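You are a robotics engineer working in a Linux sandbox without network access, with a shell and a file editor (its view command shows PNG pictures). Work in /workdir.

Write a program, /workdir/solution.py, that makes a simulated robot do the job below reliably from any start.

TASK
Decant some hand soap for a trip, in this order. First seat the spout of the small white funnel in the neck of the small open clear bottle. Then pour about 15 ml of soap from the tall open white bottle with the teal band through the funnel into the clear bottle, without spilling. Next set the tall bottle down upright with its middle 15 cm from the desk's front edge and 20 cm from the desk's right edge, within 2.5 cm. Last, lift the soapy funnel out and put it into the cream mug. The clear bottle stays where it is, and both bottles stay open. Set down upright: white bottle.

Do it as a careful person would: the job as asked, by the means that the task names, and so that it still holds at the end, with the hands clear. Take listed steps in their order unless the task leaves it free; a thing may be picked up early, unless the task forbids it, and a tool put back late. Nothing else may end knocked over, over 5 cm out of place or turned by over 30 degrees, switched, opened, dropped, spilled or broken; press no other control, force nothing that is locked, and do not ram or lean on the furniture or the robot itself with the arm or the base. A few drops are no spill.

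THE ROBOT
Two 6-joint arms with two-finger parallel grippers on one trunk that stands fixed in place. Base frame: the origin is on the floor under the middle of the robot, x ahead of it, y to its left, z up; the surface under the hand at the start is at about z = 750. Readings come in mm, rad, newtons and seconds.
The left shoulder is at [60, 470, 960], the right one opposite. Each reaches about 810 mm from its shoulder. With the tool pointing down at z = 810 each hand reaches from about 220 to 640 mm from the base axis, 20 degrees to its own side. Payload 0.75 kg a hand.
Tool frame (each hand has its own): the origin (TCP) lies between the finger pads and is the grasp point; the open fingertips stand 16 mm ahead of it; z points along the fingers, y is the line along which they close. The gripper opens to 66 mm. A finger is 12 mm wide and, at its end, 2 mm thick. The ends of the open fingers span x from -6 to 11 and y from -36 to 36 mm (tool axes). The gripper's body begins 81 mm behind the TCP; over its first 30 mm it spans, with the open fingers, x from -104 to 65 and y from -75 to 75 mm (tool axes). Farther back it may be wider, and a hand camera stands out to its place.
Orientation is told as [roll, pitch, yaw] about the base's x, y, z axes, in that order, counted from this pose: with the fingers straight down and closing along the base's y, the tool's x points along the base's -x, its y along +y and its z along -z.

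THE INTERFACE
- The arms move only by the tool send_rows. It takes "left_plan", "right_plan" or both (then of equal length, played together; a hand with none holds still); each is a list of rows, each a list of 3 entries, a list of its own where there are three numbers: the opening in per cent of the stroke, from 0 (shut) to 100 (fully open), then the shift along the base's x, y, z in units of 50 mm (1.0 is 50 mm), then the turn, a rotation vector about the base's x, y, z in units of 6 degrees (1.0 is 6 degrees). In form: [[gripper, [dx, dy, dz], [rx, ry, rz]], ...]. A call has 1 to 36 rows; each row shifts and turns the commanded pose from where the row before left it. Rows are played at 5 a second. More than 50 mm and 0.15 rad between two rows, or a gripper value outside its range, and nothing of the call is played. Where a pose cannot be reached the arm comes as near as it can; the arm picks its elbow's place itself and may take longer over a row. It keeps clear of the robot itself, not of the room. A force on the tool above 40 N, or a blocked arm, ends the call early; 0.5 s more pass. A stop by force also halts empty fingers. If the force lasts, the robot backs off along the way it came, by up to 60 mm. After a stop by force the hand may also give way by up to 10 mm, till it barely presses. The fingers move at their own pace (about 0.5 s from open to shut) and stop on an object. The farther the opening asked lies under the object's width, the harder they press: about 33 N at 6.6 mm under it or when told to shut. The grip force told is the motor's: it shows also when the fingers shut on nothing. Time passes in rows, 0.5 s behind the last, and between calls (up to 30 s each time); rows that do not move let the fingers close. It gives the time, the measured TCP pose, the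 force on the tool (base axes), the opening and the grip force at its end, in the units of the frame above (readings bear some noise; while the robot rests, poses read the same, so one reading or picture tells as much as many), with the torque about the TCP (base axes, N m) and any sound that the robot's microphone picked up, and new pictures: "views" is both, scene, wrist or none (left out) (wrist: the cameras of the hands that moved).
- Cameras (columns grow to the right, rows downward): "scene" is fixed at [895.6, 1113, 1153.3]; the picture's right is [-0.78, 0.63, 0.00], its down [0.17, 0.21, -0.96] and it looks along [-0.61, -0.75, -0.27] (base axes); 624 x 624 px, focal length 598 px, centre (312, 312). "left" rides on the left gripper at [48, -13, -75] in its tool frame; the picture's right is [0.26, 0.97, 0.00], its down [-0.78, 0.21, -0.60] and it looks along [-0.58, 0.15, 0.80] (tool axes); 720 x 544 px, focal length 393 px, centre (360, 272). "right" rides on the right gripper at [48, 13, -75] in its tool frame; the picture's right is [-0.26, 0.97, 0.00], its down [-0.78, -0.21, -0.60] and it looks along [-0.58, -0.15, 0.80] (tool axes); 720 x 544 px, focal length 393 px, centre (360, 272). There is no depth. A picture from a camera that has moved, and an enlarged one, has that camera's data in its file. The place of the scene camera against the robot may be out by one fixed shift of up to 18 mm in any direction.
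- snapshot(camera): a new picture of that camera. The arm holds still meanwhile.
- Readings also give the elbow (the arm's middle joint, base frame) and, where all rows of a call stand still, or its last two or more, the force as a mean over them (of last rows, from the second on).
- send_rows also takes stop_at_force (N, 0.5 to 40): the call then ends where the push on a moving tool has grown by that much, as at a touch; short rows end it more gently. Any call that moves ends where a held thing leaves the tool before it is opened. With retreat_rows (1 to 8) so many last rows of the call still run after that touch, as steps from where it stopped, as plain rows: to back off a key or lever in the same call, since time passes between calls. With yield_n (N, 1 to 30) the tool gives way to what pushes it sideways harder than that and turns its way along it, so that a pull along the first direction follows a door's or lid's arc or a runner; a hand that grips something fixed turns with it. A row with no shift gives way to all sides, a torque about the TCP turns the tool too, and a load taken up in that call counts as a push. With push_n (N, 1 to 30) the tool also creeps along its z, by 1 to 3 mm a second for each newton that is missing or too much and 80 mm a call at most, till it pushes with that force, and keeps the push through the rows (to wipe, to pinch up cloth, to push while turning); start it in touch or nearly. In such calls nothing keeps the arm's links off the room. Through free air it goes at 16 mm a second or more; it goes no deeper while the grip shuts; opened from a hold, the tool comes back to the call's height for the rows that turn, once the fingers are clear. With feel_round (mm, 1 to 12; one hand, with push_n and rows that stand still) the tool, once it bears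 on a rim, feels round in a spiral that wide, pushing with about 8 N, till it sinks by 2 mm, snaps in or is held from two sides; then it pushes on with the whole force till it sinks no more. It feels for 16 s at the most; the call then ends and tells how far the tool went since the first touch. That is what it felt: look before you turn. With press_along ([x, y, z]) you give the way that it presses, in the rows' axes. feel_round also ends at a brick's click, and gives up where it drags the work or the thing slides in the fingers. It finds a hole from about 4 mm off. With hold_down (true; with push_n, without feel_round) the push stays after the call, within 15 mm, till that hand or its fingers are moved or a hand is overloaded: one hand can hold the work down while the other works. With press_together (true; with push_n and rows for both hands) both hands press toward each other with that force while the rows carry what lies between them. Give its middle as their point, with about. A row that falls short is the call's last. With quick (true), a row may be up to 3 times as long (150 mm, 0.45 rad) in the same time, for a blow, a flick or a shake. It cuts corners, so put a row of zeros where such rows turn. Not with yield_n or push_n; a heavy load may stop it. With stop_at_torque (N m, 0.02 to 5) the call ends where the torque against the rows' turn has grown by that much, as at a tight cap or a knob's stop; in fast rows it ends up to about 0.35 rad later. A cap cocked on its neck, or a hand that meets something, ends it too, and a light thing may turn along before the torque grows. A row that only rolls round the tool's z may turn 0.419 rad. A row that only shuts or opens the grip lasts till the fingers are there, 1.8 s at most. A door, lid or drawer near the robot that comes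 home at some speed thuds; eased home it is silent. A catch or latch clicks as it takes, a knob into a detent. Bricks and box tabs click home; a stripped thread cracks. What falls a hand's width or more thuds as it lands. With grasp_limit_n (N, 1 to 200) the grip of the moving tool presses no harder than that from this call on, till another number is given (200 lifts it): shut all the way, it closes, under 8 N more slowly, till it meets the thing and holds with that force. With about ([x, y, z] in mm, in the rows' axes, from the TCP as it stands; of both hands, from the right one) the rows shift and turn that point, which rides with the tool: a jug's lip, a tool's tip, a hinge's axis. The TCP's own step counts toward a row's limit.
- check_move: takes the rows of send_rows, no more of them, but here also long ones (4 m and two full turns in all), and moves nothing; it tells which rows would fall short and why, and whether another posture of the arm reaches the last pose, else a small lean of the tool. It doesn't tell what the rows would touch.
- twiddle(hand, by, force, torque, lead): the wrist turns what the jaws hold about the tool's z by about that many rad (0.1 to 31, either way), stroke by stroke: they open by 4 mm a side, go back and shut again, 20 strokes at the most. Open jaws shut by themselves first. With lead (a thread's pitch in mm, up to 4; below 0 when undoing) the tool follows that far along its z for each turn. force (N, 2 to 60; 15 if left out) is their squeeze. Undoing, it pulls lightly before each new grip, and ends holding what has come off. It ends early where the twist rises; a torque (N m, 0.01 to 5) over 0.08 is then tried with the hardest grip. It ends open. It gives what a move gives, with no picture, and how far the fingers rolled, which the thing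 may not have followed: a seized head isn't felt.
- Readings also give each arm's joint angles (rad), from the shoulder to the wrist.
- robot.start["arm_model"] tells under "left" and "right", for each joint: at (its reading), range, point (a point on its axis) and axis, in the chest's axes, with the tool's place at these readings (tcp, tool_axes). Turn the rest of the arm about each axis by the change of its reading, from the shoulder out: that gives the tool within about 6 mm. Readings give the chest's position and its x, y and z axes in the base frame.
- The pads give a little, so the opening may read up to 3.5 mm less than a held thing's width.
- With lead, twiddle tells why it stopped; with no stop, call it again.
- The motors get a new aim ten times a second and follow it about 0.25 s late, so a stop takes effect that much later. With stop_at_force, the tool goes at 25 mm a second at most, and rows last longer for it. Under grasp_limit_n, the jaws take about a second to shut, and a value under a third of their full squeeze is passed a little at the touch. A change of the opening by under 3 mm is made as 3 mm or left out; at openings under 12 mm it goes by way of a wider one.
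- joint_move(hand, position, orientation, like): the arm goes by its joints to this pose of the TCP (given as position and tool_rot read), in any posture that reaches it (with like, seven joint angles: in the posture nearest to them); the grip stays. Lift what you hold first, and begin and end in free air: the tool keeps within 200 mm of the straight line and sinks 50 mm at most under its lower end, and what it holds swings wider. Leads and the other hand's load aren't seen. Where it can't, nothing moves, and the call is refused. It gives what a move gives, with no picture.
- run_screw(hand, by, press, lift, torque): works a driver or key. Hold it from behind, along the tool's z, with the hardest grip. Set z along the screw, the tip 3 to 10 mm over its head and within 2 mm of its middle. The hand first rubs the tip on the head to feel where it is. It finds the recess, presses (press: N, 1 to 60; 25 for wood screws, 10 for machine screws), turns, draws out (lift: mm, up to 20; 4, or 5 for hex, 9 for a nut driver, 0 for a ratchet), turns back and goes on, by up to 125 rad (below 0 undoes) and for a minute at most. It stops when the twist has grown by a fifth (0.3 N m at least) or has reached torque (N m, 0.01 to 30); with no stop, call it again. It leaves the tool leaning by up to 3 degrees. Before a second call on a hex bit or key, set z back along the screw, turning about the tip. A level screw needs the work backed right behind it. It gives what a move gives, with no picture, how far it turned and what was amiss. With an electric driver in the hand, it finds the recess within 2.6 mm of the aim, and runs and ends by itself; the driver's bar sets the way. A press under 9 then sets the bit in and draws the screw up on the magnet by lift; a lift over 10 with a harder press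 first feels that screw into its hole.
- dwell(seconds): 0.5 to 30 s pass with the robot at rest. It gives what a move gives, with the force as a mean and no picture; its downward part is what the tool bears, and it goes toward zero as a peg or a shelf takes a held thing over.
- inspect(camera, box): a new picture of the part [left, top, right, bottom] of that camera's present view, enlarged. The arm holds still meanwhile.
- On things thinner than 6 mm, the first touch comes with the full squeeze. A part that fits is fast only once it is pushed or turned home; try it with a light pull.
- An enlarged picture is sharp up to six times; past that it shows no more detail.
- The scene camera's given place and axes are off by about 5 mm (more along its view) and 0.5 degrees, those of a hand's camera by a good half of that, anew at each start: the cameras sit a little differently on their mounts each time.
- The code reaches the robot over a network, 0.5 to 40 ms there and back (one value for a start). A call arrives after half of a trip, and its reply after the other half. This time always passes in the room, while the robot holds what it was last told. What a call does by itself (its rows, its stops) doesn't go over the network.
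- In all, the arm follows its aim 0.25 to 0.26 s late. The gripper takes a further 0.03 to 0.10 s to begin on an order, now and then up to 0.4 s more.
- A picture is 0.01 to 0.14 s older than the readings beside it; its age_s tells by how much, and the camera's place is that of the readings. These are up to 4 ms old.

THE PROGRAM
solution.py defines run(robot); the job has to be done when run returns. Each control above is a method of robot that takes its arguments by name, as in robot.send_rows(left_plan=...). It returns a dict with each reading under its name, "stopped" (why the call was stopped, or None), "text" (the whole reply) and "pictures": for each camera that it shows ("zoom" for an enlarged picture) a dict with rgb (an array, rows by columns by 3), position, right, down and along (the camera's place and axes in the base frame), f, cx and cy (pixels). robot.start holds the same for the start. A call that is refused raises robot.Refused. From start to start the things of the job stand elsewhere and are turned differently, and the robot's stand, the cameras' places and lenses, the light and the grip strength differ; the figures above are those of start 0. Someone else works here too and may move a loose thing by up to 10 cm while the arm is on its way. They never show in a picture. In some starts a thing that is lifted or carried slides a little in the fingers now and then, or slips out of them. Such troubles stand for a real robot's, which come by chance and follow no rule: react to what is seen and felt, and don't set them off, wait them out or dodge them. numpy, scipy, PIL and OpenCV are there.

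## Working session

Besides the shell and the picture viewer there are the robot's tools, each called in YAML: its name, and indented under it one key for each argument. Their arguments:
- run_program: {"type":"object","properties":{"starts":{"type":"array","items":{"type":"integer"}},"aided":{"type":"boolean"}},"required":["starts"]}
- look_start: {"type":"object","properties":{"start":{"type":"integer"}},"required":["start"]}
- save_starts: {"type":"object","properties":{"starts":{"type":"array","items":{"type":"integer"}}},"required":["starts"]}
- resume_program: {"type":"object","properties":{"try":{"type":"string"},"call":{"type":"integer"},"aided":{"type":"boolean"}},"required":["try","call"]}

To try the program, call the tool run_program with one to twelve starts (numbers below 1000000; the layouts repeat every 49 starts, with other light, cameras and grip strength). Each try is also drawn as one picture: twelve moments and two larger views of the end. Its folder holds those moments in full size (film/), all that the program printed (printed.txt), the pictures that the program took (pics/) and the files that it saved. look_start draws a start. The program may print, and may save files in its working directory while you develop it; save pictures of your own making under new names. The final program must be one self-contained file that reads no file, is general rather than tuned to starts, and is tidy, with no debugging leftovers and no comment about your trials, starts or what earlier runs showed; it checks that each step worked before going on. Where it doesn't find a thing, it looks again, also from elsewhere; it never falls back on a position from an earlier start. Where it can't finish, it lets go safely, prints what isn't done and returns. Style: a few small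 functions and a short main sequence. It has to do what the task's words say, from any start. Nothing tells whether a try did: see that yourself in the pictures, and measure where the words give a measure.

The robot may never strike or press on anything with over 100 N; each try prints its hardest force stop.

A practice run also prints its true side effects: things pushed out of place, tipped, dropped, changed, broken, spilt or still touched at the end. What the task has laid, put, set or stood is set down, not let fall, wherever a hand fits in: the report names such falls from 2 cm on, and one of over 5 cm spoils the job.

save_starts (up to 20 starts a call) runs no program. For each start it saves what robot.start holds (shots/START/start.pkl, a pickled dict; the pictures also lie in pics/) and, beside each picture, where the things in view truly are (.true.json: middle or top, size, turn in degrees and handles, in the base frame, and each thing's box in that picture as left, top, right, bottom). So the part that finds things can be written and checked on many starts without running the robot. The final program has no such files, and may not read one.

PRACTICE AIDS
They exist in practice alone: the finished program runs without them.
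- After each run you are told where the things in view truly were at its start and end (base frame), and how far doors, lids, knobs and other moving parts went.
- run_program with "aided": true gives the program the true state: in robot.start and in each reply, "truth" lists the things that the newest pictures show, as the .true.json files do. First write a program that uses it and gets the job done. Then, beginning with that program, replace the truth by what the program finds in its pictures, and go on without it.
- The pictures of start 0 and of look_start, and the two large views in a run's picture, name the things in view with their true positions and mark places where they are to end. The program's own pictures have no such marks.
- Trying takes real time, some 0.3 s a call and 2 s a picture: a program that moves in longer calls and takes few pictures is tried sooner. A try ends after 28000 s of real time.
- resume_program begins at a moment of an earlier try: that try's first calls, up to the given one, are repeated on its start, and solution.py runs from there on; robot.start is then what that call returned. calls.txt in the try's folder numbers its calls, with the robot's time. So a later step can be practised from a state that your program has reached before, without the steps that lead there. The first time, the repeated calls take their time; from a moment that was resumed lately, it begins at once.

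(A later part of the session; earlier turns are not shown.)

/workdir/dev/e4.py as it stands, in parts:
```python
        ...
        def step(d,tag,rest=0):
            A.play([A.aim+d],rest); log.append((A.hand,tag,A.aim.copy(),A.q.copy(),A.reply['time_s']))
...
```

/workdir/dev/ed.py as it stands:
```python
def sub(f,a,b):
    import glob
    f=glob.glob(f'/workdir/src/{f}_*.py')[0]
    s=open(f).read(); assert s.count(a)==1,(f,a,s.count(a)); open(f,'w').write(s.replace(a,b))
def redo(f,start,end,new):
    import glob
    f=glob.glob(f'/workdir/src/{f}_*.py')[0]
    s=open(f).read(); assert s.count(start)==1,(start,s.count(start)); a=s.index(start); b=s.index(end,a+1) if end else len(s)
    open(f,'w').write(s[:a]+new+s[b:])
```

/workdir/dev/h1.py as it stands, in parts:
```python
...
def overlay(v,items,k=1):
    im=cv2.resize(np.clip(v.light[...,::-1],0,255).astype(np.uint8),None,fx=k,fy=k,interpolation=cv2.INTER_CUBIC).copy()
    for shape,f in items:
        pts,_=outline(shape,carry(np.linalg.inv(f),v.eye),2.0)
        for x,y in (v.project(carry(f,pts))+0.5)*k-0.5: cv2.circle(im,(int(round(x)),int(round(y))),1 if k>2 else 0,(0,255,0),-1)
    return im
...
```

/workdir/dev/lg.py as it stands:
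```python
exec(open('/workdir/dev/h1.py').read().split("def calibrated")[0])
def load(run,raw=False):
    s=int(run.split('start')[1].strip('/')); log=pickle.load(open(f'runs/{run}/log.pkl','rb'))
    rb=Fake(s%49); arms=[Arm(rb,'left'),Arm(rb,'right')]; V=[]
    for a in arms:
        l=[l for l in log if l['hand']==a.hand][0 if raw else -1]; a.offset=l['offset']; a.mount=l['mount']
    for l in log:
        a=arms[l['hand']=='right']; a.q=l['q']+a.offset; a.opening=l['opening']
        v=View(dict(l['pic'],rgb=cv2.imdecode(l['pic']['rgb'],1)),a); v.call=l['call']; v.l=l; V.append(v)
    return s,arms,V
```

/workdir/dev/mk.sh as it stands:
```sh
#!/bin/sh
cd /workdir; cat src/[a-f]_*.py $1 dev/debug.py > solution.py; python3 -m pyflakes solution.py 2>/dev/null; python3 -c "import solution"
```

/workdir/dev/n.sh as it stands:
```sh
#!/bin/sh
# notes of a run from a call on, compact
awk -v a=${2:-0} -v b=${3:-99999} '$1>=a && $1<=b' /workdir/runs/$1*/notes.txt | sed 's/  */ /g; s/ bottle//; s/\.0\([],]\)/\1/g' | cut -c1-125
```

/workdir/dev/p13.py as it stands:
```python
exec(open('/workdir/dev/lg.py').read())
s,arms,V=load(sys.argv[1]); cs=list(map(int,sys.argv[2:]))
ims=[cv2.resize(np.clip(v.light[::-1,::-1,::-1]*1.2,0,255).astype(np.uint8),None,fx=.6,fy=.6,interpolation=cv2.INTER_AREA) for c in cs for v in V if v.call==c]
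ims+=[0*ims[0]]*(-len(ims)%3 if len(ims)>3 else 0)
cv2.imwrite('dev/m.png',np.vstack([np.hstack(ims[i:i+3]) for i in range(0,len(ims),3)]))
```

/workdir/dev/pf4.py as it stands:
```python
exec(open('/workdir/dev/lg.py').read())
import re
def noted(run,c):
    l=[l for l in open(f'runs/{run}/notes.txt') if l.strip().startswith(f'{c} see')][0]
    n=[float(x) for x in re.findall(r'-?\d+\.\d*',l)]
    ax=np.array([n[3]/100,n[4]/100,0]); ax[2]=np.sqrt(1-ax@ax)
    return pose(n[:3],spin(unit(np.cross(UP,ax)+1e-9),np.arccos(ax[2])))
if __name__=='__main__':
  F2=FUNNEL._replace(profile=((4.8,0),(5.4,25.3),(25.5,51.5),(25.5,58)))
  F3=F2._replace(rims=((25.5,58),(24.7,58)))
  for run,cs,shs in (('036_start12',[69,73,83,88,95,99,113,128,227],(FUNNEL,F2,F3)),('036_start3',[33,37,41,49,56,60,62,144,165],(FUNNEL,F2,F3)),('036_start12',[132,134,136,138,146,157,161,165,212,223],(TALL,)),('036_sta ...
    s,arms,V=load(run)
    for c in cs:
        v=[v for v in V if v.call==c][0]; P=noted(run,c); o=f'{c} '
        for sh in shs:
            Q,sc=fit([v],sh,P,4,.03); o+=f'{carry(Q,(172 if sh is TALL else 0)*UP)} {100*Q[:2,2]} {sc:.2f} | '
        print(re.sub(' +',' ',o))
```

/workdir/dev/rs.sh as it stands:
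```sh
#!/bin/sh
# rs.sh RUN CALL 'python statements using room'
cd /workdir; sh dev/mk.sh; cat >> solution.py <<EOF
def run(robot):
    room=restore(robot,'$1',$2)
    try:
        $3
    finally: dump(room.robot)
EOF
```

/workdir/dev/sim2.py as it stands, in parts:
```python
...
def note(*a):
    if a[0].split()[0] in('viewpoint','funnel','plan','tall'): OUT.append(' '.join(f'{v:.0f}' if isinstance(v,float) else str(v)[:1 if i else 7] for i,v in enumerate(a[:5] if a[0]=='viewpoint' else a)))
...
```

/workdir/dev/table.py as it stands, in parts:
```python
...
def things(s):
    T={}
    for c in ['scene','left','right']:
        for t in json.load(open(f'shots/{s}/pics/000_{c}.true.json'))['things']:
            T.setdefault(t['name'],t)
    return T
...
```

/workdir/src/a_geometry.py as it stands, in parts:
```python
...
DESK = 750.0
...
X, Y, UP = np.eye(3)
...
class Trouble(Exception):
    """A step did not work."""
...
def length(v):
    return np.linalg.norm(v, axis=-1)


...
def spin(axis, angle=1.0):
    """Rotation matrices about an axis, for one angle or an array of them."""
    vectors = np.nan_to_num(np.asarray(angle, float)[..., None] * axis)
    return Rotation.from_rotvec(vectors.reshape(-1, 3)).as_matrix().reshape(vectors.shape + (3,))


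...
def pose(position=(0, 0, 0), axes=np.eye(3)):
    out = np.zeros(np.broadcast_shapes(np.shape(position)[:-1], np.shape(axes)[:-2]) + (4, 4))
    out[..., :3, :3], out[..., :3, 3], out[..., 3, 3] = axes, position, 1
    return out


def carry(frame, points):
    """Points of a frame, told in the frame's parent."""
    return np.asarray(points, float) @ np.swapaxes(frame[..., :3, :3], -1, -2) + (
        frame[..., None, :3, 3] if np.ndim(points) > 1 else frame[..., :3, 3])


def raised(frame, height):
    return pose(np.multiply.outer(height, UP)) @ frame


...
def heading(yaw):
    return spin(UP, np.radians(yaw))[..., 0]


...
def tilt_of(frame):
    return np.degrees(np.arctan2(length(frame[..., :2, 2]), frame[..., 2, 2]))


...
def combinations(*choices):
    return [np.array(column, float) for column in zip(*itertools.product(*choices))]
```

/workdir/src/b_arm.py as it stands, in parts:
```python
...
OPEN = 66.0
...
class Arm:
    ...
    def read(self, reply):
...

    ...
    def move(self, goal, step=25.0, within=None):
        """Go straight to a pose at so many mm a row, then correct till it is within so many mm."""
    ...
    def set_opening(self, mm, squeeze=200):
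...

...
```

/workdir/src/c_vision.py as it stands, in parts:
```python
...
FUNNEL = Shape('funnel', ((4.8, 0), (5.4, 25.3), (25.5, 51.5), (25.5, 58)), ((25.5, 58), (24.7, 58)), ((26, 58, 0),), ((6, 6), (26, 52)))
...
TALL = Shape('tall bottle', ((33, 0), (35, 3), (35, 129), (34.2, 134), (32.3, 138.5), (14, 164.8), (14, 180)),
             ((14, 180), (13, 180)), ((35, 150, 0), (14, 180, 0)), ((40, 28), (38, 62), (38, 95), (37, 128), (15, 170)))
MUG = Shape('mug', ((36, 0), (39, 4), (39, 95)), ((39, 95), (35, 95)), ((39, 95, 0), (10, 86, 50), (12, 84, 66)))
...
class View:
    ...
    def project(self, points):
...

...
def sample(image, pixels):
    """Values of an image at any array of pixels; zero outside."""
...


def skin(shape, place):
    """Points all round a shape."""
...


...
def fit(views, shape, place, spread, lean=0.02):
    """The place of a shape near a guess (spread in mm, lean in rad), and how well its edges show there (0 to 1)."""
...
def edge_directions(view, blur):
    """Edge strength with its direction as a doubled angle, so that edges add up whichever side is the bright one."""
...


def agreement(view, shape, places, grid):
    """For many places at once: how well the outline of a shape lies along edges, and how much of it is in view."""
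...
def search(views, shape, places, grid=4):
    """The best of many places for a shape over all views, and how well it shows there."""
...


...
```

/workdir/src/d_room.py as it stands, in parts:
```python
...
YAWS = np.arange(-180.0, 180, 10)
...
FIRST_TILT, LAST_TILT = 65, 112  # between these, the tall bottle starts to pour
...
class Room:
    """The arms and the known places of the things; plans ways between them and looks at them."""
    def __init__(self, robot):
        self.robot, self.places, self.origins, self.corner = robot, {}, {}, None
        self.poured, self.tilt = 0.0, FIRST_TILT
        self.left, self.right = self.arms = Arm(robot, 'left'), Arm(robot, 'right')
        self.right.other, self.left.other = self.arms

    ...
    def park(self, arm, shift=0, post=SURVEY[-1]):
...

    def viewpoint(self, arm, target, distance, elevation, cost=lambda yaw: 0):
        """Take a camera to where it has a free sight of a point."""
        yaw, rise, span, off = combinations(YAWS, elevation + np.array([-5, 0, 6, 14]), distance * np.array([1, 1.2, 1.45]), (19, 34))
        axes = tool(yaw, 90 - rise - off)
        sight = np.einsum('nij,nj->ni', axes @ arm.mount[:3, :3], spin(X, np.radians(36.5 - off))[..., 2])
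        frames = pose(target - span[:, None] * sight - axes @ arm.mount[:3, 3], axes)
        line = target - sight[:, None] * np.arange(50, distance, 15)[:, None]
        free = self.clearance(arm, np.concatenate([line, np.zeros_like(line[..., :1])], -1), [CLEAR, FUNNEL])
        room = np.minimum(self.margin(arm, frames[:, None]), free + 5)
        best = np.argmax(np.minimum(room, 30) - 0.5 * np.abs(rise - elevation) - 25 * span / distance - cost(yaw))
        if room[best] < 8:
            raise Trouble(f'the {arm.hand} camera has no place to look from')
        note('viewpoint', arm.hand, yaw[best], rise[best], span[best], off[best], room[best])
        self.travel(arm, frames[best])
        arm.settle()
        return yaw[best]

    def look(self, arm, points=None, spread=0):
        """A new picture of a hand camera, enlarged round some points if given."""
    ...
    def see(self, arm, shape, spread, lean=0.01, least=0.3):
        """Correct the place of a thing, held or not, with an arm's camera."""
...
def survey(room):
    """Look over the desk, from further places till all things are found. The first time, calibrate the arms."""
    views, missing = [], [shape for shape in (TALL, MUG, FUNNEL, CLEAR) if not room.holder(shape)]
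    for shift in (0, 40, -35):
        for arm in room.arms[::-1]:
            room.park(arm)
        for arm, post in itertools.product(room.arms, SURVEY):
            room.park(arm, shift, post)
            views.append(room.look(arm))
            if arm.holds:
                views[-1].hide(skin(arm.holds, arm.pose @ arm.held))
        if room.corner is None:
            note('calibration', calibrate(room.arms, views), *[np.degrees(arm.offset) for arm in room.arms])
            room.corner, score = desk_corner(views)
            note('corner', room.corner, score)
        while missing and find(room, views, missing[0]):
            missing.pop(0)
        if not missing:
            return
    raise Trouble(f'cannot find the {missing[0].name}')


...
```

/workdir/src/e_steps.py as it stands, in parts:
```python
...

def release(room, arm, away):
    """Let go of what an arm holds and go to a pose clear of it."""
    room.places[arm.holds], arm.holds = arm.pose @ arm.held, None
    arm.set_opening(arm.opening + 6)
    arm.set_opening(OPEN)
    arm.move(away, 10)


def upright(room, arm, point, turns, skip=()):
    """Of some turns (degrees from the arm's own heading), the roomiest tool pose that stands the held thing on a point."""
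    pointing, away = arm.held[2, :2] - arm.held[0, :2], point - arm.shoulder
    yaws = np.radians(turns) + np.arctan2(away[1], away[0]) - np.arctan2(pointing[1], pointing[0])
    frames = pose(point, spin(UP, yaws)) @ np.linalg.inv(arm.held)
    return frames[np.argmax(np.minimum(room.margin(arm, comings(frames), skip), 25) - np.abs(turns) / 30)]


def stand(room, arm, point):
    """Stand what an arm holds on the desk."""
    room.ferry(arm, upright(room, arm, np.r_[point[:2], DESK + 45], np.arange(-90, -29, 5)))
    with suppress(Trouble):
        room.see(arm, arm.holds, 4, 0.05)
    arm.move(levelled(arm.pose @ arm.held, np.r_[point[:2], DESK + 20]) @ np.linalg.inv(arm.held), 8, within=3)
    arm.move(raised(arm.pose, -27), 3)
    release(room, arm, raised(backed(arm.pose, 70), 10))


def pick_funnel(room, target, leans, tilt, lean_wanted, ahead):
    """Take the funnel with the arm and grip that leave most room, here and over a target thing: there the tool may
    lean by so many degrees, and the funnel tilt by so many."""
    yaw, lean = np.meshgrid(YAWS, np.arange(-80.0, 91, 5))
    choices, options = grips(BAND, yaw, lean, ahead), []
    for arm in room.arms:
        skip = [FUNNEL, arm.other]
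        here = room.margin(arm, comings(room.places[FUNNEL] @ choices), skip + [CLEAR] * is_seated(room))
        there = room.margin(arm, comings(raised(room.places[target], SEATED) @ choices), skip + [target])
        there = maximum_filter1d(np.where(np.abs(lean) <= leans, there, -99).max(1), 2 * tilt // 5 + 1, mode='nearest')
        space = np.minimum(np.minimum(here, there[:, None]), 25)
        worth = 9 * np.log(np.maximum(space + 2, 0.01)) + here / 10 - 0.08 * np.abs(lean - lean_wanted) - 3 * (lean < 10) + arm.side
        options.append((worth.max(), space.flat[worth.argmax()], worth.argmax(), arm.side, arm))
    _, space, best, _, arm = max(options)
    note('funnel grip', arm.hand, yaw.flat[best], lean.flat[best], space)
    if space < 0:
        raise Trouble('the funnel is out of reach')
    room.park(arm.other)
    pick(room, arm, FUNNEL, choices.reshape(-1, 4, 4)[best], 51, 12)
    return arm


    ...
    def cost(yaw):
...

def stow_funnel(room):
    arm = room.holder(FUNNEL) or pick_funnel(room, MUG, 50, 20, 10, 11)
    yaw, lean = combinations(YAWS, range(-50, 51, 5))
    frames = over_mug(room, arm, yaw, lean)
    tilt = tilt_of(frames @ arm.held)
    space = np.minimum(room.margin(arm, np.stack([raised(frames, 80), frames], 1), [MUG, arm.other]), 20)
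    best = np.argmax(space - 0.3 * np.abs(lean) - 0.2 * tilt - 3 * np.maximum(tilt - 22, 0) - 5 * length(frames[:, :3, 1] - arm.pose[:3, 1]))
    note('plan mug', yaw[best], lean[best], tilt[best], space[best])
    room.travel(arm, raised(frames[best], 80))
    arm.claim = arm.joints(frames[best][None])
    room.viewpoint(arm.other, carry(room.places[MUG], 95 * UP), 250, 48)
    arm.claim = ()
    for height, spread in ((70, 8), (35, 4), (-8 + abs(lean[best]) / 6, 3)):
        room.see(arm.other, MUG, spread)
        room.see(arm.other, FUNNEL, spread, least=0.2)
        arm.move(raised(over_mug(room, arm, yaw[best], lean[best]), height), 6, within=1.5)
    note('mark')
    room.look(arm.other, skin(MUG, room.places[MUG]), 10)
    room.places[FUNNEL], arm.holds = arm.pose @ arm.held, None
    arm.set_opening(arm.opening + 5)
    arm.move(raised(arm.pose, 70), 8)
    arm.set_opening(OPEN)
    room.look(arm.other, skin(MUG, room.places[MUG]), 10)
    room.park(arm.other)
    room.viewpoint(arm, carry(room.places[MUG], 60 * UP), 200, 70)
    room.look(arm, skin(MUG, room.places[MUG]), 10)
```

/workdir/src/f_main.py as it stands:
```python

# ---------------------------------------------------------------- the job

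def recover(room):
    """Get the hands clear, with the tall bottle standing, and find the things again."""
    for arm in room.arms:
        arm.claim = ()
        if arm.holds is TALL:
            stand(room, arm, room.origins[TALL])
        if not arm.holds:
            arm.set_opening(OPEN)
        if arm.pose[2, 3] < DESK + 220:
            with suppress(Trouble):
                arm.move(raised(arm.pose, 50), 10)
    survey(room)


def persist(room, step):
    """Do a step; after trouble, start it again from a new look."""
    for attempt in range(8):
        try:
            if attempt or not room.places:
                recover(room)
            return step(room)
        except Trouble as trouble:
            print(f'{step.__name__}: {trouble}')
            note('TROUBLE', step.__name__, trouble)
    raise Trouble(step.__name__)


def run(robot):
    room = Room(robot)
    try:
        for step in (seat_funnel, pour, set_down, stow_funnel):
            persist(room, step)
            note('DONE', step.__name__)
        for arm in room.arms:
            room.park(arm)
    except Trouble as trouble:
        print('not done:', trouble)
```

```bash
cd /workdir; PYTHONPATH=$PYTHONPATH:dev python3 - <<'EOF'
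from ed import *
sub('d',"elevation + np.array([-5, 0, 6, 14]), distance * np.array([1, 1.2, 1.45]), (19, 34))","elevation + np.array([-13, -5, 0, 6, 14]), distance * 1.2 ** np.arange(5), (19, 34))")
sub('d',"line = target - sight[:, None] * np.arange(50, distance, 15)[:, None]","line = target - sight[:, None] * np.linspace(50, span - 30, 20, axis=1)[..., None]")
sub('d',"best = np.argmax(np.minimum(room, 30) - 0.5 * np.abs(rise - elevation) - 25 * span / distance - cost(yaw))","best = np.argmax(np.minimum(room, 30) - 200 * (room < 8) - 0.5 * np.abs(rise - elevation) - 25 * span / distance - cost(yaw))")
EOF
cd dev; (python3 sim2.py $(seq 0 2 48) > /tmp/a.txt 2>&1 &  python3 sim2.py $(seq 1 2 48) > /tmp/b.txt 2>&1; wait); cat /tmp/a.txt /tmp/b.txt | sort -n | sed 's/|tall gr[^|]*//; s/|plan po[^|]*//; s/funnel  //g; s/plan mu/m/'
```

```text
0 l 20 60 22|v r 10 28 252|v r 100 33 252|v l -80 28 276|l 60 70 24|m -30 50 20 20|v r 90 43 250|v l -180 70 200
<string>:184: UserWarning: Gimbal lock detected. Setting third angle to zero since it is not possible to uniquely determine all angles.
<string>:184: UserWarning: Gimbal lock detected. Setting third angle to zero since it is not possible to uniquely determine all angles.
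1 l 20 45 21|v r 0 20 252|v r 90 33 252|v l -90 28 230|l 30 40 25|m -50 20 20 20|v r 80 35 250|v l -180 70 200
2 l 30 45 25|v r 10 20 252|v r 100 33 210|v l -100 33 230|l 10 30 25|m -50 10 20 20|v r 90 35 360|v l -180 70 200
3 l 10 45 19|v r 0 28 252|v r 90 33 252|v l -90 28 230|l 30 45 25|m -50 25 20 20|v r 90 35 250|v l -180 70 200
4 l -90 50 18|v r 0 33 302|v r 100 33 210|v l -80 28 276|r 10 25 25|m 50 25 0 19|v l -150 48 300|v r -140 84 200
5 l -90 45 25|v r 10 20 252|v r 110 33 210|v l -100 33 230|l -110 30 25|m -50 10 20 20|v r 100 35 300|v l -180 70 200
6 l -100 50 24|v r 0 33 302|v r 90 33 252|v l -90 28 230|l -80 50 25|m -30 30 20 20|v r 100 35 250|v l -180 70 200
7 l -110 45 25|v r 0 20 252|v r 90 33 252|v l -90 28 230|l -110 40 25|m -50 20 20 20|v r 90 35 250|v l -180 70 200
8 l -20 60 23|v r 10 28 302|v r 100 33 210|v l -80 28 276|l -20 70 24|m -20 50 20 20|v r 90 35 250|v l -180 70 200
9 l 30 45 25|v r 10 20 252|v r 90 28 302|v l -80 28 276|l 20 50 25|m -50 30 20 20|v r 80 35 300|v l -180 70 200
10 l 30 50 25|v r 0 20 252|v r 90 33 210|v l -80 28 276|l 50 50 25|m -30 30 20 20|v r 100 35 250|v l -180 70 200
11 l -80 45 25|v r 10 28 302|v r 90 33 252|v l -90 28 230|l -100 35 25|m -40 15 20 20|v r 110 35 250|v l -180 70 200
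12 l -70 60 14|v r 0 20 252|v r 90 33 252|v l -80 28 276|l -70 70 18|m -80 50 20 20|v r 90 35 250|v l -180 70 200
13 l -120 45 25|v r 0 20 252|v r 90 33 252|v l -90 28 230|l -110 40 25|m -50 20 20 20|v r 100 35 250|v l -180 70 200
14 l -90 45 25|v r 10 20 252|v r 100 33 210|v l -100 33 230|l -110 30 25|m -50 10 20 20|v r 90 35 250|v l -180 70 200
15 r 90 45 25|v l -40 28 302|v l -100 28 210|v l -90 33 276|r 130 30 25|m 50 45 15 20|v l -80 48 250|v r 70 57 288
16 l -70 55 21|v r 0 20 252|v r 90 33 252|v l -80 28 276|r 30 30 25|m 40 25 5 20|v l -150 48 300|v r -130 76 200
17 l -20 55 18|v r 0 20 252|v r 100 33 210|v l -80 28 276|l -40 60 20|m -60 40 20 20|v r 70 35 300|v l -180 70 200
18 r 20 45 25|v l -20 20 252|v l -80 20 210|v l -80 28 276|r 40 35 22|m 60 45 10 18|v l -70 48 250|!! stow_funnel the right camera has no place to look from
19 l -90 50 23|v r 0 33 302|v r 100 33 210|v l -90 28 230|r 10 25 25|m 60 25 0 18|v l -160 48 300|v r -130 84 200
20 l -150 30 25|v r 0 28 252|v r 100 33 252|v l -100 33 230|l -150 35 25|m -50 15 20 20|v r 100 35 250|v l -180 70 200
21 r 50 35 15|v l -30 20 302|v l -90 20 302|v l -70 33 331|r 100 30 16|m 70 50 20 15|v l -50 48 250|!! stow_funnel the right camera has no place to look from
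22 r 30 40 23|v l -20 28 363|v l -90 20 210|v l -80 28 276|r 90 25 25|m 60 30 5 20|v l -170 48 300|v r -120 84 200
23 l -110 65 13|v r 0 20 252|v r 80 33 252|v l -80 20 276|r -20 40 25|m 40 40 0 20|v l -160 43 250|v r 70 57 200
24 l -30 50 24|v r 0 20 252|v r 100 33 210|v l -80 28 276|l -20 50 24|m -50 30 20 20|v r 80 35 360|v l -180 70 200
25 l -10 55 24|v r 20 33 252|v r 90 33 210|v l -80 28 276|l 30 60 24|m -20 40 20 20|v r 110 35 250|v l -180 70 200
26 l -20 45 25|v r 0 20 252|v r 90 33 302|v l -90 28 230|l -10 35 25|m -50 15 20 20|v r 90 35 360|v l -180 70 200
27 l -90 60 24|v r 10 28 302|v r 100 33 252|v l -90 28 230|r -20 30 23|m 60 45 15 19|v l -70 48 250|v r 80 57 346
28 l -20 55 24|v r 10 28 252|v r 90 33 252|v l -80 33 276|l 20 65 25|m -40 50 15 20|v r 80 35 432|v l -180 70 200
29 l -150 45 23|v r 0 20 252|v r 100 33 252|v l -90 28 230|l -140 50 24|m -60 30 20 20|v r 80 35 250|v l -180 70 200
30 l -80 50 24|v r 0 20 252|v r 90 33 252|v l -90 28 230|r 20 25 25|m 50 30 5 20|v l -180 48 300|v r -120 84 200
31 l -20 45 24|v r 0 20 252|v r 100 33 210|v l -90 28 230|l -10 50 25|m -30 30 20 20|v r 100 35 250|v l -180 70 200
32 l 0 65 15|v r 0 20 252|v r 80 33 252|v l -80 20 276|l 0 70 18|m -60 50 20 20|v r 80 35 250|v l -170 70 200
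33 l -120 45 25|v r 0 20 252|v r 100 33 302|v l -90 28 230|l -120 40 25|m -50 20 20 20|v r 90 35 300|v l -180 70 200
34 l 70 35 24|v r 0 28 252|v r 100 33 252|v l -90 28 230|l 70 35 25|m -50 15 20 20|v r 90 35 250|v l -180 70 200
35 l -80 50 18|v r 0 33 302|v r 90 33 210|v l -80 28 276|l -50 60 25|m 0 40 20 20|!! stow_funnel the right camera has no place to look from
36 l -100 45 25|v r 0 20 252|v r 90 39 210|v l -90 28 230|l -100 45 25|m -50 25 20 20|v r 90 35 360|v l -180 70 200
37 l -10 45 25|v r 10 20 252|v r 90 33 252|v l -90 28 230|l 0 40 25|m -40 20 20 20|v r 90 35 360|v l -180 70 200
38 l -30 45 22|v r 0 20 252|v r 90 33 252|v l -90 28 230|r 60 25 25|m 60 40 15 20|v l -180 43 250|v r 80 57 240
39 l -80 45 25|v r 20 33 302|v r 90 33 252|v l -90 28 230|l -100 30 25|m -40 10 20 20|!! stow_funnel the right camera has no place to look from
40 l 50 35 25|v r 10 28 252|v r 100 33 252|v l -100 33 230|l 50 30 25|m -50 10 20 20|v r 110 43 300|v l -180 70 200
41 l 10 55 25|v r 20 33 252|v r 90 33 210|v l -80 28 276|l 30 50 24|m -40 30 20 20|v r 80 35 432|v l -180 70 200
42 l 40 45 24|v r 0 20 252|v r 100 33 302|v l -90 28 230|l 50 50 25|m -50 30 20 20|v r 90 35 250|v l -180 70 200
43 l -90 55 17|v r 0 20 252|v r 100 33 210|v l -80 28 276|l -80 70 21|m -50 50 20 20|v r 70 35 250|v l -180 70 200
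44 l -20 55 17|v r 0 20 252|v r 90 33 252|v l -80 28 276|l 10 70 21|m -10 50 20 20|v r 100 35 432|v l -180 70 200
45 l -60 45 25|v r 0 20 252|v r 90 33 252|v l -90 28 230|l -60 45 25|m -50 25 20 20|v r 120 35 250|v l -180 70 200
46 l -80 45 25|v r 0 20 252|v r 80 39 210|v l -90 28 230|l -70 40 25|m -50 20 20 20|v r 100 35 250|v l -180 70 200
47 l 20 45 25|v r 20 20 252|v r 100 28 210|v l -90 28 230|l 0 30 25|m -40 10 20 20|!! stow_funnel the right camera has no place to look from
48 l 30 45 24|v r 0 20 252|v r 100 33 210|v l -90 28 230|l 40 50 25|m -40 30 20 20|v r 90 35 250|v l -180 70 200
```

```bash
cd /workdir; PYTHONPATH=$PYTHONPATH:dev python3 - <<'EOF'
from ed import *
sub('d',"distance * 1.2 ** np.arange(5)","distance * 1.2 ** np.arange(6)")
sub('d',"- 0.5 * np.abs(rise - elevation) -","- (rise - elevation) ** 2 / 10 -")
sub('e',"""    room.park(arm.other)
    room.viewpoint(arm, carry(room.places[MUG], 60 * UP), 200, 70)
    room.look(arm, skin(MUG, room.places[MUG]), 10)
""","""    room.park(room.right)
    room.viewpoint(room.left, carry(room.places[MUG], 60 * UP), 200, 76, lambda yaw: abs(yaw + 90) / 30)
    room.look(room.left, skin(MUG, room.places[MUG]), 10)
""")
sub('e',"250, 48)","250, 40)")
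EOF
cd dev; (python3 sim2.py 15 18 35 47 > /tmp/a.txt 2>&1 &  python3 sim2.py 21 22 39 12 > /tmp/b.txt 2>&1; wait); cat /tmp/a.txt /tmp/b.txt | sort -n | sed 's/|tall gr[^|]*//; s/|plan po[^|]*//; s/funnel  //g; s/plan mu/m/'; cd ..; sh dev/rs.sh 039_start12 193 'stow_funnel(room)'
```

```text
<string>:184: UserWarning: Gimbal lock detected. Setting third angle to zero since it is not possible to uniquely determine all angles.
<string>:184: UserWarning: Gimbal lock detected. Setting third angle to zero since it is not possible to uniquely determine all angles.
12 l -70 60 14|v r 0 28 302|v r 90 33 252|v l -80 28 276|l -70 70 18|m -80 50 20 20|v r 80 40 250|v l -90 76 200
15 r 90 45 25|v l -40 28 302|v l -100 28 210|v l -90 33 276|r 130 30 25|m 50 45 15 20|v l -80 40 250|v l -90 76 200
18 r 20 45 25|v l -20 28 302|v l -80 28 210|v l -80 28 276|r 40 35 22|m 60 45 10 18|v l -70 40 250|v l -90 76 200
21 r 50 35 15|v l -50 28 302|v l -90 28 363|v l -70 33 331|r 100 30 16|m 70 50 20 15|v l -60 40 250|v l -90 76 200
22 r 30 40 23|v l -20 28 363|v l -90 28 252|v l -80 28 276|r 90 25 25|m 60 30 5 20|v l -170 40 250|v l -90 76 200
35 l -80 50 18|v r 0 33 302|v r 90 33 210|v l -80 28 276|l -50 60 25|m 0 40 20 20|v r 110 27 432|v l -90 76 200
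39 l -80 45 25|v r 20 33 302|v r 90 33 252|v l -90 28 230|l -100 30 25|m -40 10 20 20|v r 90 27 432|v l -90 76 200
47 l 20 45 25|v r 20 33 302|v r 100 28 210|v l -90 28 230|l 0 30 25|m -40 10 20 20|v r 90 27 360|v l -90 76 200
```

resume_program:
  try: "039_start12"
  call: 193
  aided: true

```text
start 12: the program ran to its end; ended at 366 s after 55 calls; force stops 0; side effects: none; picture: runs/043_start12/film.png
truly, at the start (base frame, mm): small funnel middle [441.0, 48.0, 779.0], turned -56.0 degrees; travel spray bottle middle [522.0, -127.0, 789.0], turned 31.0 degrees; soap refill bottle middle [433.0, -214.0, 840.0], turned -59.0 degrees; desk front top [320.0, 180.0, 750.0], turned -90.0 degrees; mug middle [262.0, 233.0, 797.0], turned -52.0 degrees; refill cap middle [500.0, -330.0, 759.0], turned -90.0 degrees; clear sprayer hood middle [620.0, -99.0, 836.0], turned -90.0 degrees; sprayer button middle [620.0, -99.0, 837.0], slid to -0.0 (shut 0.0, open 4.0); hand soap pump middle [726.0, -286.0, 937.0], slid to -0.0 (shut 0.0, open 13.0); sprayer top middle [620.0, -100.0, 790.0], turned -90.0 degrees
truly, at the end (base frame, mm): small funnel middle [247.0, 253.0, 775.0], turned -26.0 degrees; travel spray bottle middle [522.0, -127.0, 789.0], turned 32.0 degrees; soap refill bottle middle [364.0, -251.0, 840.0], turned -68.0 degrees; desk front top [320.0, 180.0, 750.0], turned -90.0 degrees; mug middle [258.0, 232.0, 797.0], turned -55.0 degrees; crumpled tissue middle [622.0, 219.0, 757.0], its own corners [[555.0, 232.0, 760.0], [608.0, 155.0, 758.0], [688.0, 199.0, 756.0], [653.0, 286.0, 755.0]], 74% lying open; refill cap middle [500.0, -330.0, 759.0], turned -90.0 degrees
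truly, parts that move: sprayer button slides from 0 (shut) to 4 (open) mm: -0 at the start, -0 to -0 on the way, -0 at the end; hand soap pump slides from 0 (shut) to 13 (open) mm: -0 at the start, -0 to -0 on the way, -0 at the end; right desk drawer slides from 0 (shut) to 350 (open) mm: 0 at the start, 0 to 0 on the way, 0 at the end; left desk drawer slides from 0 (shut) to 350 (open) mm: 0 at the start, 0 to 0 on the way, 0 at the end
```

```bash
cd /workdir; sh dev/n.sh 043 212; python3 - <<'EOF'
import pickle
print([(l['call'],l['hand']) for l in pickle.load(open('/workdir/runs/043_start12/log.pkl','rb'))])
EOF
```

```text
212 true funnel [521, -128, 834] 2
212 true clear [522, -127, 790] 1
212 shut 50.20 [55.7 -0.4 29.7] ax[-94. 0.] z-0.34
213 true funnel [521, -127, 871] 1
213 true clear [522, -127, 789] 1
214 see left funnel [ 521.1 -127.3 845. ] ax[-0.2 2.9] 0.71
214 plan mug -80.00 50.00 20.00 20.00
215 true funnel [259, 253, 921] 19
215 viewpoint right 80.00 40.00 250.00 19.00 19.18
216 true funnel [258, 254, 920] 19
218 see right mug [249.9 246.9 748.3] ax[-2.5 -1.6] 0.51
219 see right funnel [254.6 263.1 891.5] ax[ -0.1 -33.4] 0.62
220 true funnel [246, 259, 886] 21
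221 true funnel [250, 254, 894] 20
222 true funnel [248, 256, 887] 21
223 true funnel [252, 256, 894] 20
224 true funnel [249, 256, 889] 21
225 true funnel [250, 254, 893] 20
226 true funnel [250, 256, 888] 21
227 true funnel [250, 256, 887] 21
227 see right mug [249.8 246.5 748.9] ax[-2.5 -1.9] 0.48
228 true funnel [249, 256, 887] 21
228 see right funnel [244.4 264.6 859. ] ax[ 4.9 -36.2] 0.54
229 true funnel [249, 260, 853] 22
230 true funnel [250, 257, 855] 21
231 true funnel [249, 255, 856] 20
232 see right mug [249.8 246.6 749.2] ax[-2.5 -2.1] 0.43
233 true funnel [250, 255, 856] 20
233 see right funnel [244.6 263.1 828.5] ax[ 5. -35.4] 0.58
234 true funnel [251, 258, 822] 21
235 true funnel [252, 257, 822] 21
235 true mug [262, 232, 797] 0
236 true funnel [250, 256, 822] 20
236 true mug [261, 232, 798] 0
237 true funnel [249, 256, 822] 20
237 true mug [261, 232, 797] 0
237 mark
239 true funnel [249, 252, 774] 63
239 true mug [260, 232, 797] 0
241 true funnel [247, 253, 775] 63
241 true mug [258, 232, 797] 0
245 viewpoint left -90.00 76.00 200.00 19.00 18.29
[(196, 'left'), (199, 'left'), (201, 'left'), (203, 'left'), (206, 'left'), (214, 'left'), (218, 'right'), (219, 'right'), (227, 'right'), (228, 'right'), (232, 'right'), (233, 'right'), (238, 'right'), (244, 'right'), (248, 'left')]
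```

```bash
cd /workdir; python3 dev/p13.py 043_start12 218 232 233 238 244 248
```

```text
(no output)
```

View /workdir/dev/m.png

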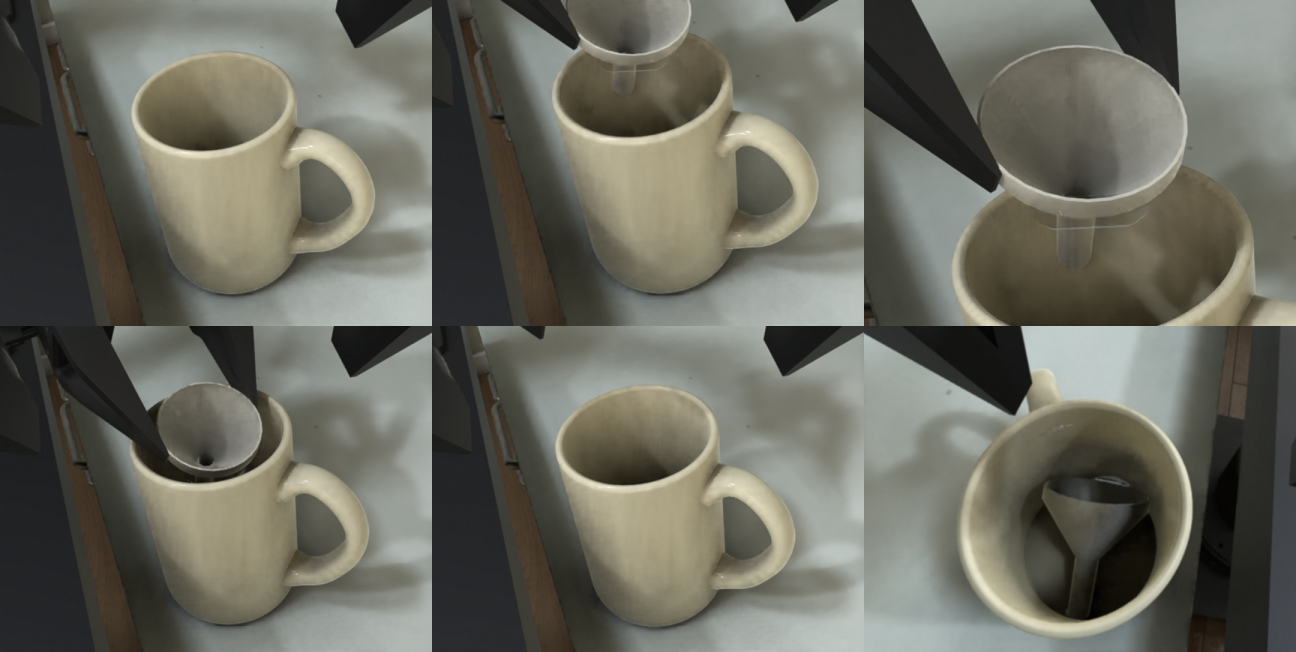

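```bash
cd /workdir; cat > dev/x4.py <<'EOF'
exec(open('/workdir/dev/pf4.py').read().split("if __name__")[0])
s,arms,V=load('043_start12'); v=V[-1]
M,sc=fit([v],MUG,pose([247,247,750]),5,.01); print(M[:3,3],sc)
x, y, yaw, tilt = combinations(range(-15, 16, 3), range(-15, 16, 3), range(0, 360, 12), np.radians(range(10, 70, 8)))
P=M@pose(np.c_[x, y, 8 + 5 * np.sin(tilt) + 35 * np.cos(tilt)], spin(UP, np.radians(yaw)) @ spin(Y, tilt)) @ pose(-35 * UP)
t=time.time();Q,sc=search([v],FUNNEL,P,2); print(Q[:3,3],tilt_of(Q),sc,time.time()-t)
Q,sc=fit([v],FUNNEL,Q,3,.08); print(Q[:3,3],tilt_of(Q),sc)
tot,w=agreement(v,FUNNEL,P,2); far=length(P[:,:3,2]-Q[:3,2])>.6
print((tot/(w+.3))[far].max()); print(fit([v],FUNNEL,P[far][(tot/(w+.3))[far].argmax()],3,.08)[1])
cv2.imwrite('dev/m.png',np.clip(overlay(v,[(FUNNEL,Q),(MUG,M)])*1.6,0,255))
EOF
python3 dev/x4.py
```

```text
[246.  249.5 753.4] 0.5330400873699459
[247.1 251.1 762.2] 10.24998134929705 0.24202593060703456 0.6149435043334961
[246.8 244.8 761.5] 15.169584810696188 0.31834467961237983
0.19394360041325467
0.5547770545596168[ WARN:0@2.621] global loadsave.cpp:1063 imwrite_ Unsupported depth image for selected encoder is fallbacked to CV_8U.
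```

View /workdir/dev/m.png

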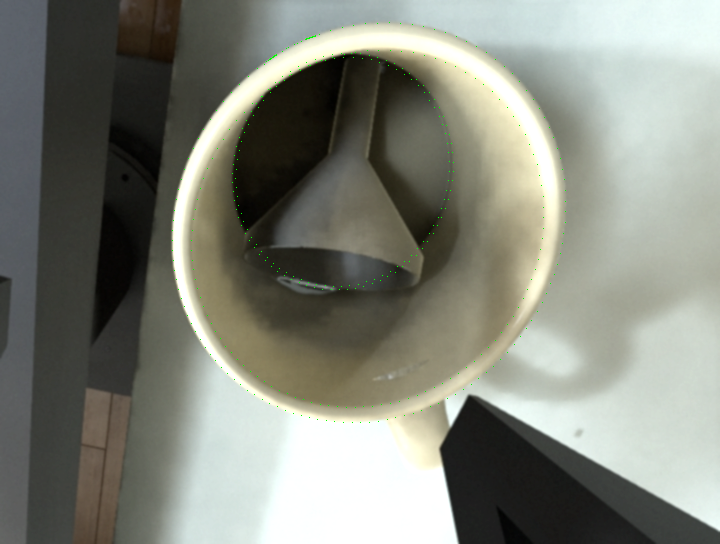

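```bash
cd /workdir; PYTHONPATH=$PYTHONPATH:dev python3 - <<'EOF'
from ed import *
redo('e',"    note('mark')",None,'''    release(room, arm, raised(arm.pose, 70))
    if not look_into_mug(room):
        raise Trouble('the funnel is not in the mug')
''')
sub('e',"-8 + abs(lean[best]) / 6","-6 + abs(lean[best]) / 6")
sub('e',"""def stow_funnel(room):
""","""def stow_funnel(room):
    if room.stowed:
        return
""")
redo('e','def release','def upright','''def release(room, arm, away, wide=True):
    """Let go of what an arm holds and go to a pose clear of it."""
    room.places[arm.holds], arm.holds = arm.pose @ arm.held, None
    arm.set_opening(arm.opening + 6)
    if wide:
        arm.set_opening(OPEN)
    arm.move(away, 10)
    arm.set_opening(OPEN)


''')
sub('e',"release(room, arm, raised(arm.pose, 70))","release(room, arm, raised(arm.pose, 70), wide=False)")
sub('d',"self.poured, self.tilt = 0.0, FIRST_TILT","self.poured, self.tilt, self.stowed = 0.0, FIRST_TILT, False")
sub('d',"""        if not missing:
            return
    raise""","""        if not missing or (missing[0] is FUNNEL and room.poured and look_into_mug(room)):
            return
    raise""")
s=open('src/d_room.py').read()+'''

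def look_into_mug(room):
    """Whether the funnel lies in the mug: the floor of an empty mug shows no sharp edges."""
    room.park(room.right)
    room.viewpoint(room.left, carry(room.places[MUG], 60 * UP), 200, 82, lambda yaw: abs(yaw + 90) / 30)
    mug = room.see(room.left, MUG, 5)
    view = room.look(room.left, skin(MUG, mug))
    floor = np.multiply.outer(np.sqrt(np.linspace(0, 1, 25)), 24 * heading(np.arange(0, 360, 4))) + 8 * UP
    edges = np.percentile(np.abs(edge_directions(view, 2))[tuple(view.project(carry(mug, floor.reshape(-1, 3))).astype(int).T[::-1])], 95)
    note('mug floor', edges)
    room.stowed = edges > 0.1
    return room.stowed
'''
s=s.replace("np.abs(edge_directions(view, 2))[tuple(view.project(carry(mug, floor.reshape(-1, 3))).astype(int).T[::-1])]","sample(np.abs(edge_directions(view, 2)), view.project(carry(mug, floor)))")
open('src/d_room.py','w').write(s)
open('src/f_main.py','w').write('''

# ---------------------------------------------------------------- the job

def get_clear(room):
    """Stand the tall bottle back if it is held, and lift the hands off the things."""
    for arm in room.arms:
        arm.claim = ()
        if arm.holds is TALL:
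            stand(room, arm, room.origins[TALL])
        if not arm.holds:
            arm.set_opening(OPEN)
        if arm.pose[2, 3] < DESK + 220:
            with suppress(Trouble):
                arm.move(raised(arm.pose, 50), 10)


def persist(room, step):
    """Do a step; after trouble, start it again from a new look. Tell whether it got done."""
    for attempt in range(8):
        try:
            if attempt or not room.places:
                get_clear(room)
                survey(room)
            step(room)
            note('DONE', step.__name__)
            return True
        except (Trouble, room.robot.Refused) as trouble:
            print(f'{step.__name__}: {trouble}')
            note('TROUBLE', step.__name__, trouble)
    return False


def withdraw(room):
    """Put down what the hands still hold and take them away."""
    for arm in room.arms:
        with suppress(Trouble, room.robot.Refused):
            if arm.holds:
                stand(room, arm, room.origins[arm.holds])
            room.park(arm)


def run(robot):
    room, steps = Room(robot), [seat_funnel, pour, set_down, stow_funnel]
    while steps and persist(room, steps[0]):
        steps.pop(0)
    withdraw(room)
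    print('not done: ' + ', '.join(step.__name__ for step in steps) if steps else f'done, {room.poured:.0f} ml poured')
''')
sub('e',"np.r_[point[:2], DESK + 45], np.arange(-90, -29, 5)))","np.r_[point[:2], DESK + 45], np.arange(-90, -29, 5) if arm.holds is TALL else YAWS))")
EOF
cat > dev/neg.py <<'EOF'
_seat=seat_funnel
def seat_funnel(room):
    if not hasattr(room,'neg'):
        room.neg=1; note('negative'); look_into_mug(room); room.stowed=False; room.park(room.left)
    _seat(room)
EOF
sh dev/mk.sh dev/neg.py
```

```text
(no output)
```

run_program:
  starts: [0,5,21,35]
  aided: true

```text
start 0: the program ran to its end; ended at 392 s after 268 calls; force stops 0; side effects: none; picture: runs/044_start0/film.png
truly, at the start (base frame, mm): small funnel middle [440.0, 28.0, 779.0], turned 177.0 degrees; travel spray bottle middle [543.0, -57.0, 789.0], turned -28.0 degrees; soap refill bottle middle [492.0, -137.0, 840.0], turned 0.0 degrees; desk front top [370.0, 230.0, 750.0], turned -90.0 degrees; mug middle [353.0, 156.0, 797.0], turned -54.0 degrees; refill cap middle [550.0, -280.0, 759.0], turned -90.0 degrees; clear sprayer hood middle [670.0, -49.0, 836.0], turned -90.0 degrees; sprayer button middle [670.0, -49.0, 837.0], slid to -0.0 (shut 0.0, open 4.0); sprayer top middle [670.0, -49.0, 790.0], turned -90.0 degrees
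truly, at the end (base frame, mm): small funnel middle [336.0, 172.0, 776.0], turned 71.0 degrees; travel spray bottle middle [543.0, -57.0, 789.0], turned -28.0 degrees; soap refill bottle middle [391.0, -199.0, 840.0], turned -1.0 degrees; desk front top [370.0, 230.0, 750.0], turned -90.0 degrees; mug middle [352.0, 156.0, 797.0], turned -53.0 degrees
truly, parts that move: sprayer button slides from 0 (shut) to 4 (open) mm: -0 at the start, -0 to -0 on the way, -0 at the end; right desk drawer slides from 0 (shut) to 350 (open) mm: 0 at the start, 0 to 0 on the way, 0 at the end; hand soap pump slides from 0 (shut) to 13 (open) mm: -0 at the start, -0 to -0 on the way, -0 at the end
done, 15 ml poured

start 5: the program ran to its end; ended at 1124 s after 476 calls; force stops 0; side effects: none; picture: runs/044_start5/film.png
truly, at the start (base frame, mm): small funnel middle [352.0, 81.0, 779.0], turned 100.0 degrees; travel spray bottle middle [445.0, 4.0, 789.0], turned 113.0 degrees; soap refill bottle middle [372.0, -147.0, 840.0], turned 144.0 degrees; desk front top [270.0, 230.0, 750.0], turned -90.0 degrees; mug middle [261.0, 267.0, 797.0], turned -93.0 degrees; clear sprayer hood middle [570.0, -49.0, 836.0], turned -90.0 degrees; sprayer button middle [570.0, -49.0, 837.0], slid to -0.0 (shut 0.0, open 4.0); sprayer top middle [570.0, -50.0, 790.0], turned -90.0 degrees; refill cap middle [450.0, -280.0, 759.0], turned -90.0 degrees
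truly, at the end (base frame, mm): small funnel middle [214.0, 302.0, 765.0], turned -131.0 degrees; travel spray bottle middle [445.0, 4.0, 789.0], turned 113.0 degrees; soap refill bottle middle [372.0, -147.0, 840.0], turned 144.0 degrees; desk front top [270.0, 230.0, 750.0], turned -90.0 degrees; mug middle [261.0, 267.0, 797.0], turned -93.0 degrees; refill cap middle [450.0, -280.0, 759.0], turned -90.0 degrees
truly, parts that move: sprayer button slides from 0 (shut) to 4 (open) mm: -0 at the start, -0 to -0 on the way, -0 at the end; hand soap pump slides from 0 (shut) to 13 (open) mm: -0 at the start, -0 to -0 on the way, -0 at the end
seat_funnel: the funnel is not where it was
seat_funnel: the funnel is not where it was
seat_funnel: stopped in row 14 (left hand): the held thing left the tool; the commanded pose is now the measured one
seat_funnel: cannot find the funnel
seat_funnel: the funnel is out of reach
seat_funnel: the funnel is out of reach
seat_funnel: the funnel is out of reach
seat_funnel: cannot find the funnel
not done: seat_funnel, pour, set_down, stow_funnel

start 21: the program ran to its end; ended at 353 s after 230 calls; force stops 0; side effects: none; picture: runs/044_start21/film.png
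truly, at the start (base frame, mm): small funnel middle [476.0, 54.0, 779.0], turned 172.0 degrees; travel spray bottle middle [578.0, -137.0, 789.0], turned -58.0 degrees; soap refill bottle middle [474.0, -216.0, 840.0], turned -88.0 degrees; desk front top [370.0, 180.0, 750.0], turned -90.0 degrees; mug middle [277.0, 203.0, 797.0], turned -90.0 degrees; refill cap middle [550.0, -330.0, 759.0], turned -90.0 degrees; clear sprayer hood middle [670.0, -99.0, 836.0], turned -90.0 degrees; sprayer button middle [670.0, -99.0, 837.0], slid to -0.0 (shut 0.0, open 4.0); hand soap pump middle [776.0, -286.0, 937.0], slid to -0.0 (shut 0.0, open 13.0); sprayer top middle [670.0, -100.0, 790.0], turned -90.0 degrees; hand soap bottle collar middle [784.0, -293.0, 836.0], turned -132.0 degrees; pointed cap middle [776.0, -165.0, 841.0], turned -90.0 degrees; round cap middle [783.0, -200.0, 829.0], turned -82.0 degrees; hand soap bottle middle [784.0, -293.0, 828.0], turned -132.0 degrees
truly, at the end (base frame, mm): small funnel middle [277.0, 227.0, 775.0], turned 168.0 degrees; travel spray bottle middle [577.0, -137.0, 789.0], turned -56.0 degrees; soap refill bottle middle [390.0, -254.0, 840.0], turned -97.0 degrees; desk front top [370.0, 180.0, 750.0], turned -90.0 degrees; mug middle [276.0, 203.0, 797.0], turned -90.0 degrees; refill cap middle [550.0, -330.0, 759.0], turned -90.0 degrees
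truly, parts that move: sprayer button slides from 0 (shut) to 4 (open) mm: -0 at the start, -0 to -0 on the way, -0 at the end; hand soap pump slides from 0 (shut) to 13 (open) mm: -0 at the start, -0 to -0 on the way, -0 at the end; right desk drawer slides from 0 (shut) to 350 (open) mm: 0 at the start, 0 to 0 on the way, 0 at the end
done, 15 ml poured

start 35: the program ran to its end; ended at 469 s after 277 calls; force stops 0; side effects: none; picture: runs/044_start35/film.png
truly, at the start (base frame, mm): small funnel middle [385.0, 45.0, 779.0], turned 104.0 degrees; travel spray bottle middle [523.0, -46.0, 789.0], turned -49.0 degrees; soap refill bottle middle [422.0, -100.0, 840.0], turned -2.0 degrees; desk front top [320.0, 280.0, 750.0], turned -90.0 degrees; mug middle [326.0, 320.0, 797.0], turned -103.0 degrees; refill cap middle [500.0, -230.0, 759.0], turned -90.0 degrees; clear sprayer hood middle [620.0, 1.0, 836.0], turned -90.0 degrees; sprayer button middle [620.0, 1.0, 837.0], slid to -0.0 (shut 0.0, open 4.0); sprayer top middle [620.0, 1.0, 790.0], turned -90.0 degrees; hand soap pump middle [726.0, -186.0, 937.0], slid to -0.0 (shut 0.0, open 13.0); right desk drawer middle [390.0, -3.0, 649.0], slid to 0.0 (shut 0.0, open 350.0)
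truly, at the end (base frame, mm): small funnel middle [324.0, 339.0, 774.0], turned 53.0 degrees; travel spray bottle middle [523.0, -48.0, 789.0], turned -43.0 degrees; soap refill bottle middle [307.0, -149.0, 840.0], turned 9.0 degrees; desk front top [320.0, 280.0, 750.0], turned -90.0 degrees; mug middle [325.0, 319.0, 797.0], turned -103.0 degrees; refill cap middle [500.0, -230.0, 759.0], turned -90.0 degrees
truly, parts that move: sprayer button slides from 0 (shut) to 4 (open) mm: -0 at the start, -0 to -0 on the way, -0 at the end; hand soap pump slides from 0 (shut) to 13 (open) mm: -0 at the start, -0 to -0 on the way, -0 at the end; right desk drawer slides from 0 (shut) to 350 (open) mm: 0 at the start, 0 to 0 on the way, 0 at the end; left desk drawer slides from 0 (shut) to 350 (open) mm: 0 at the start, 0 to 0 on the way, 0 at the end
seat_funnel: the funnel is not where it was
done, 15 ml poured
```

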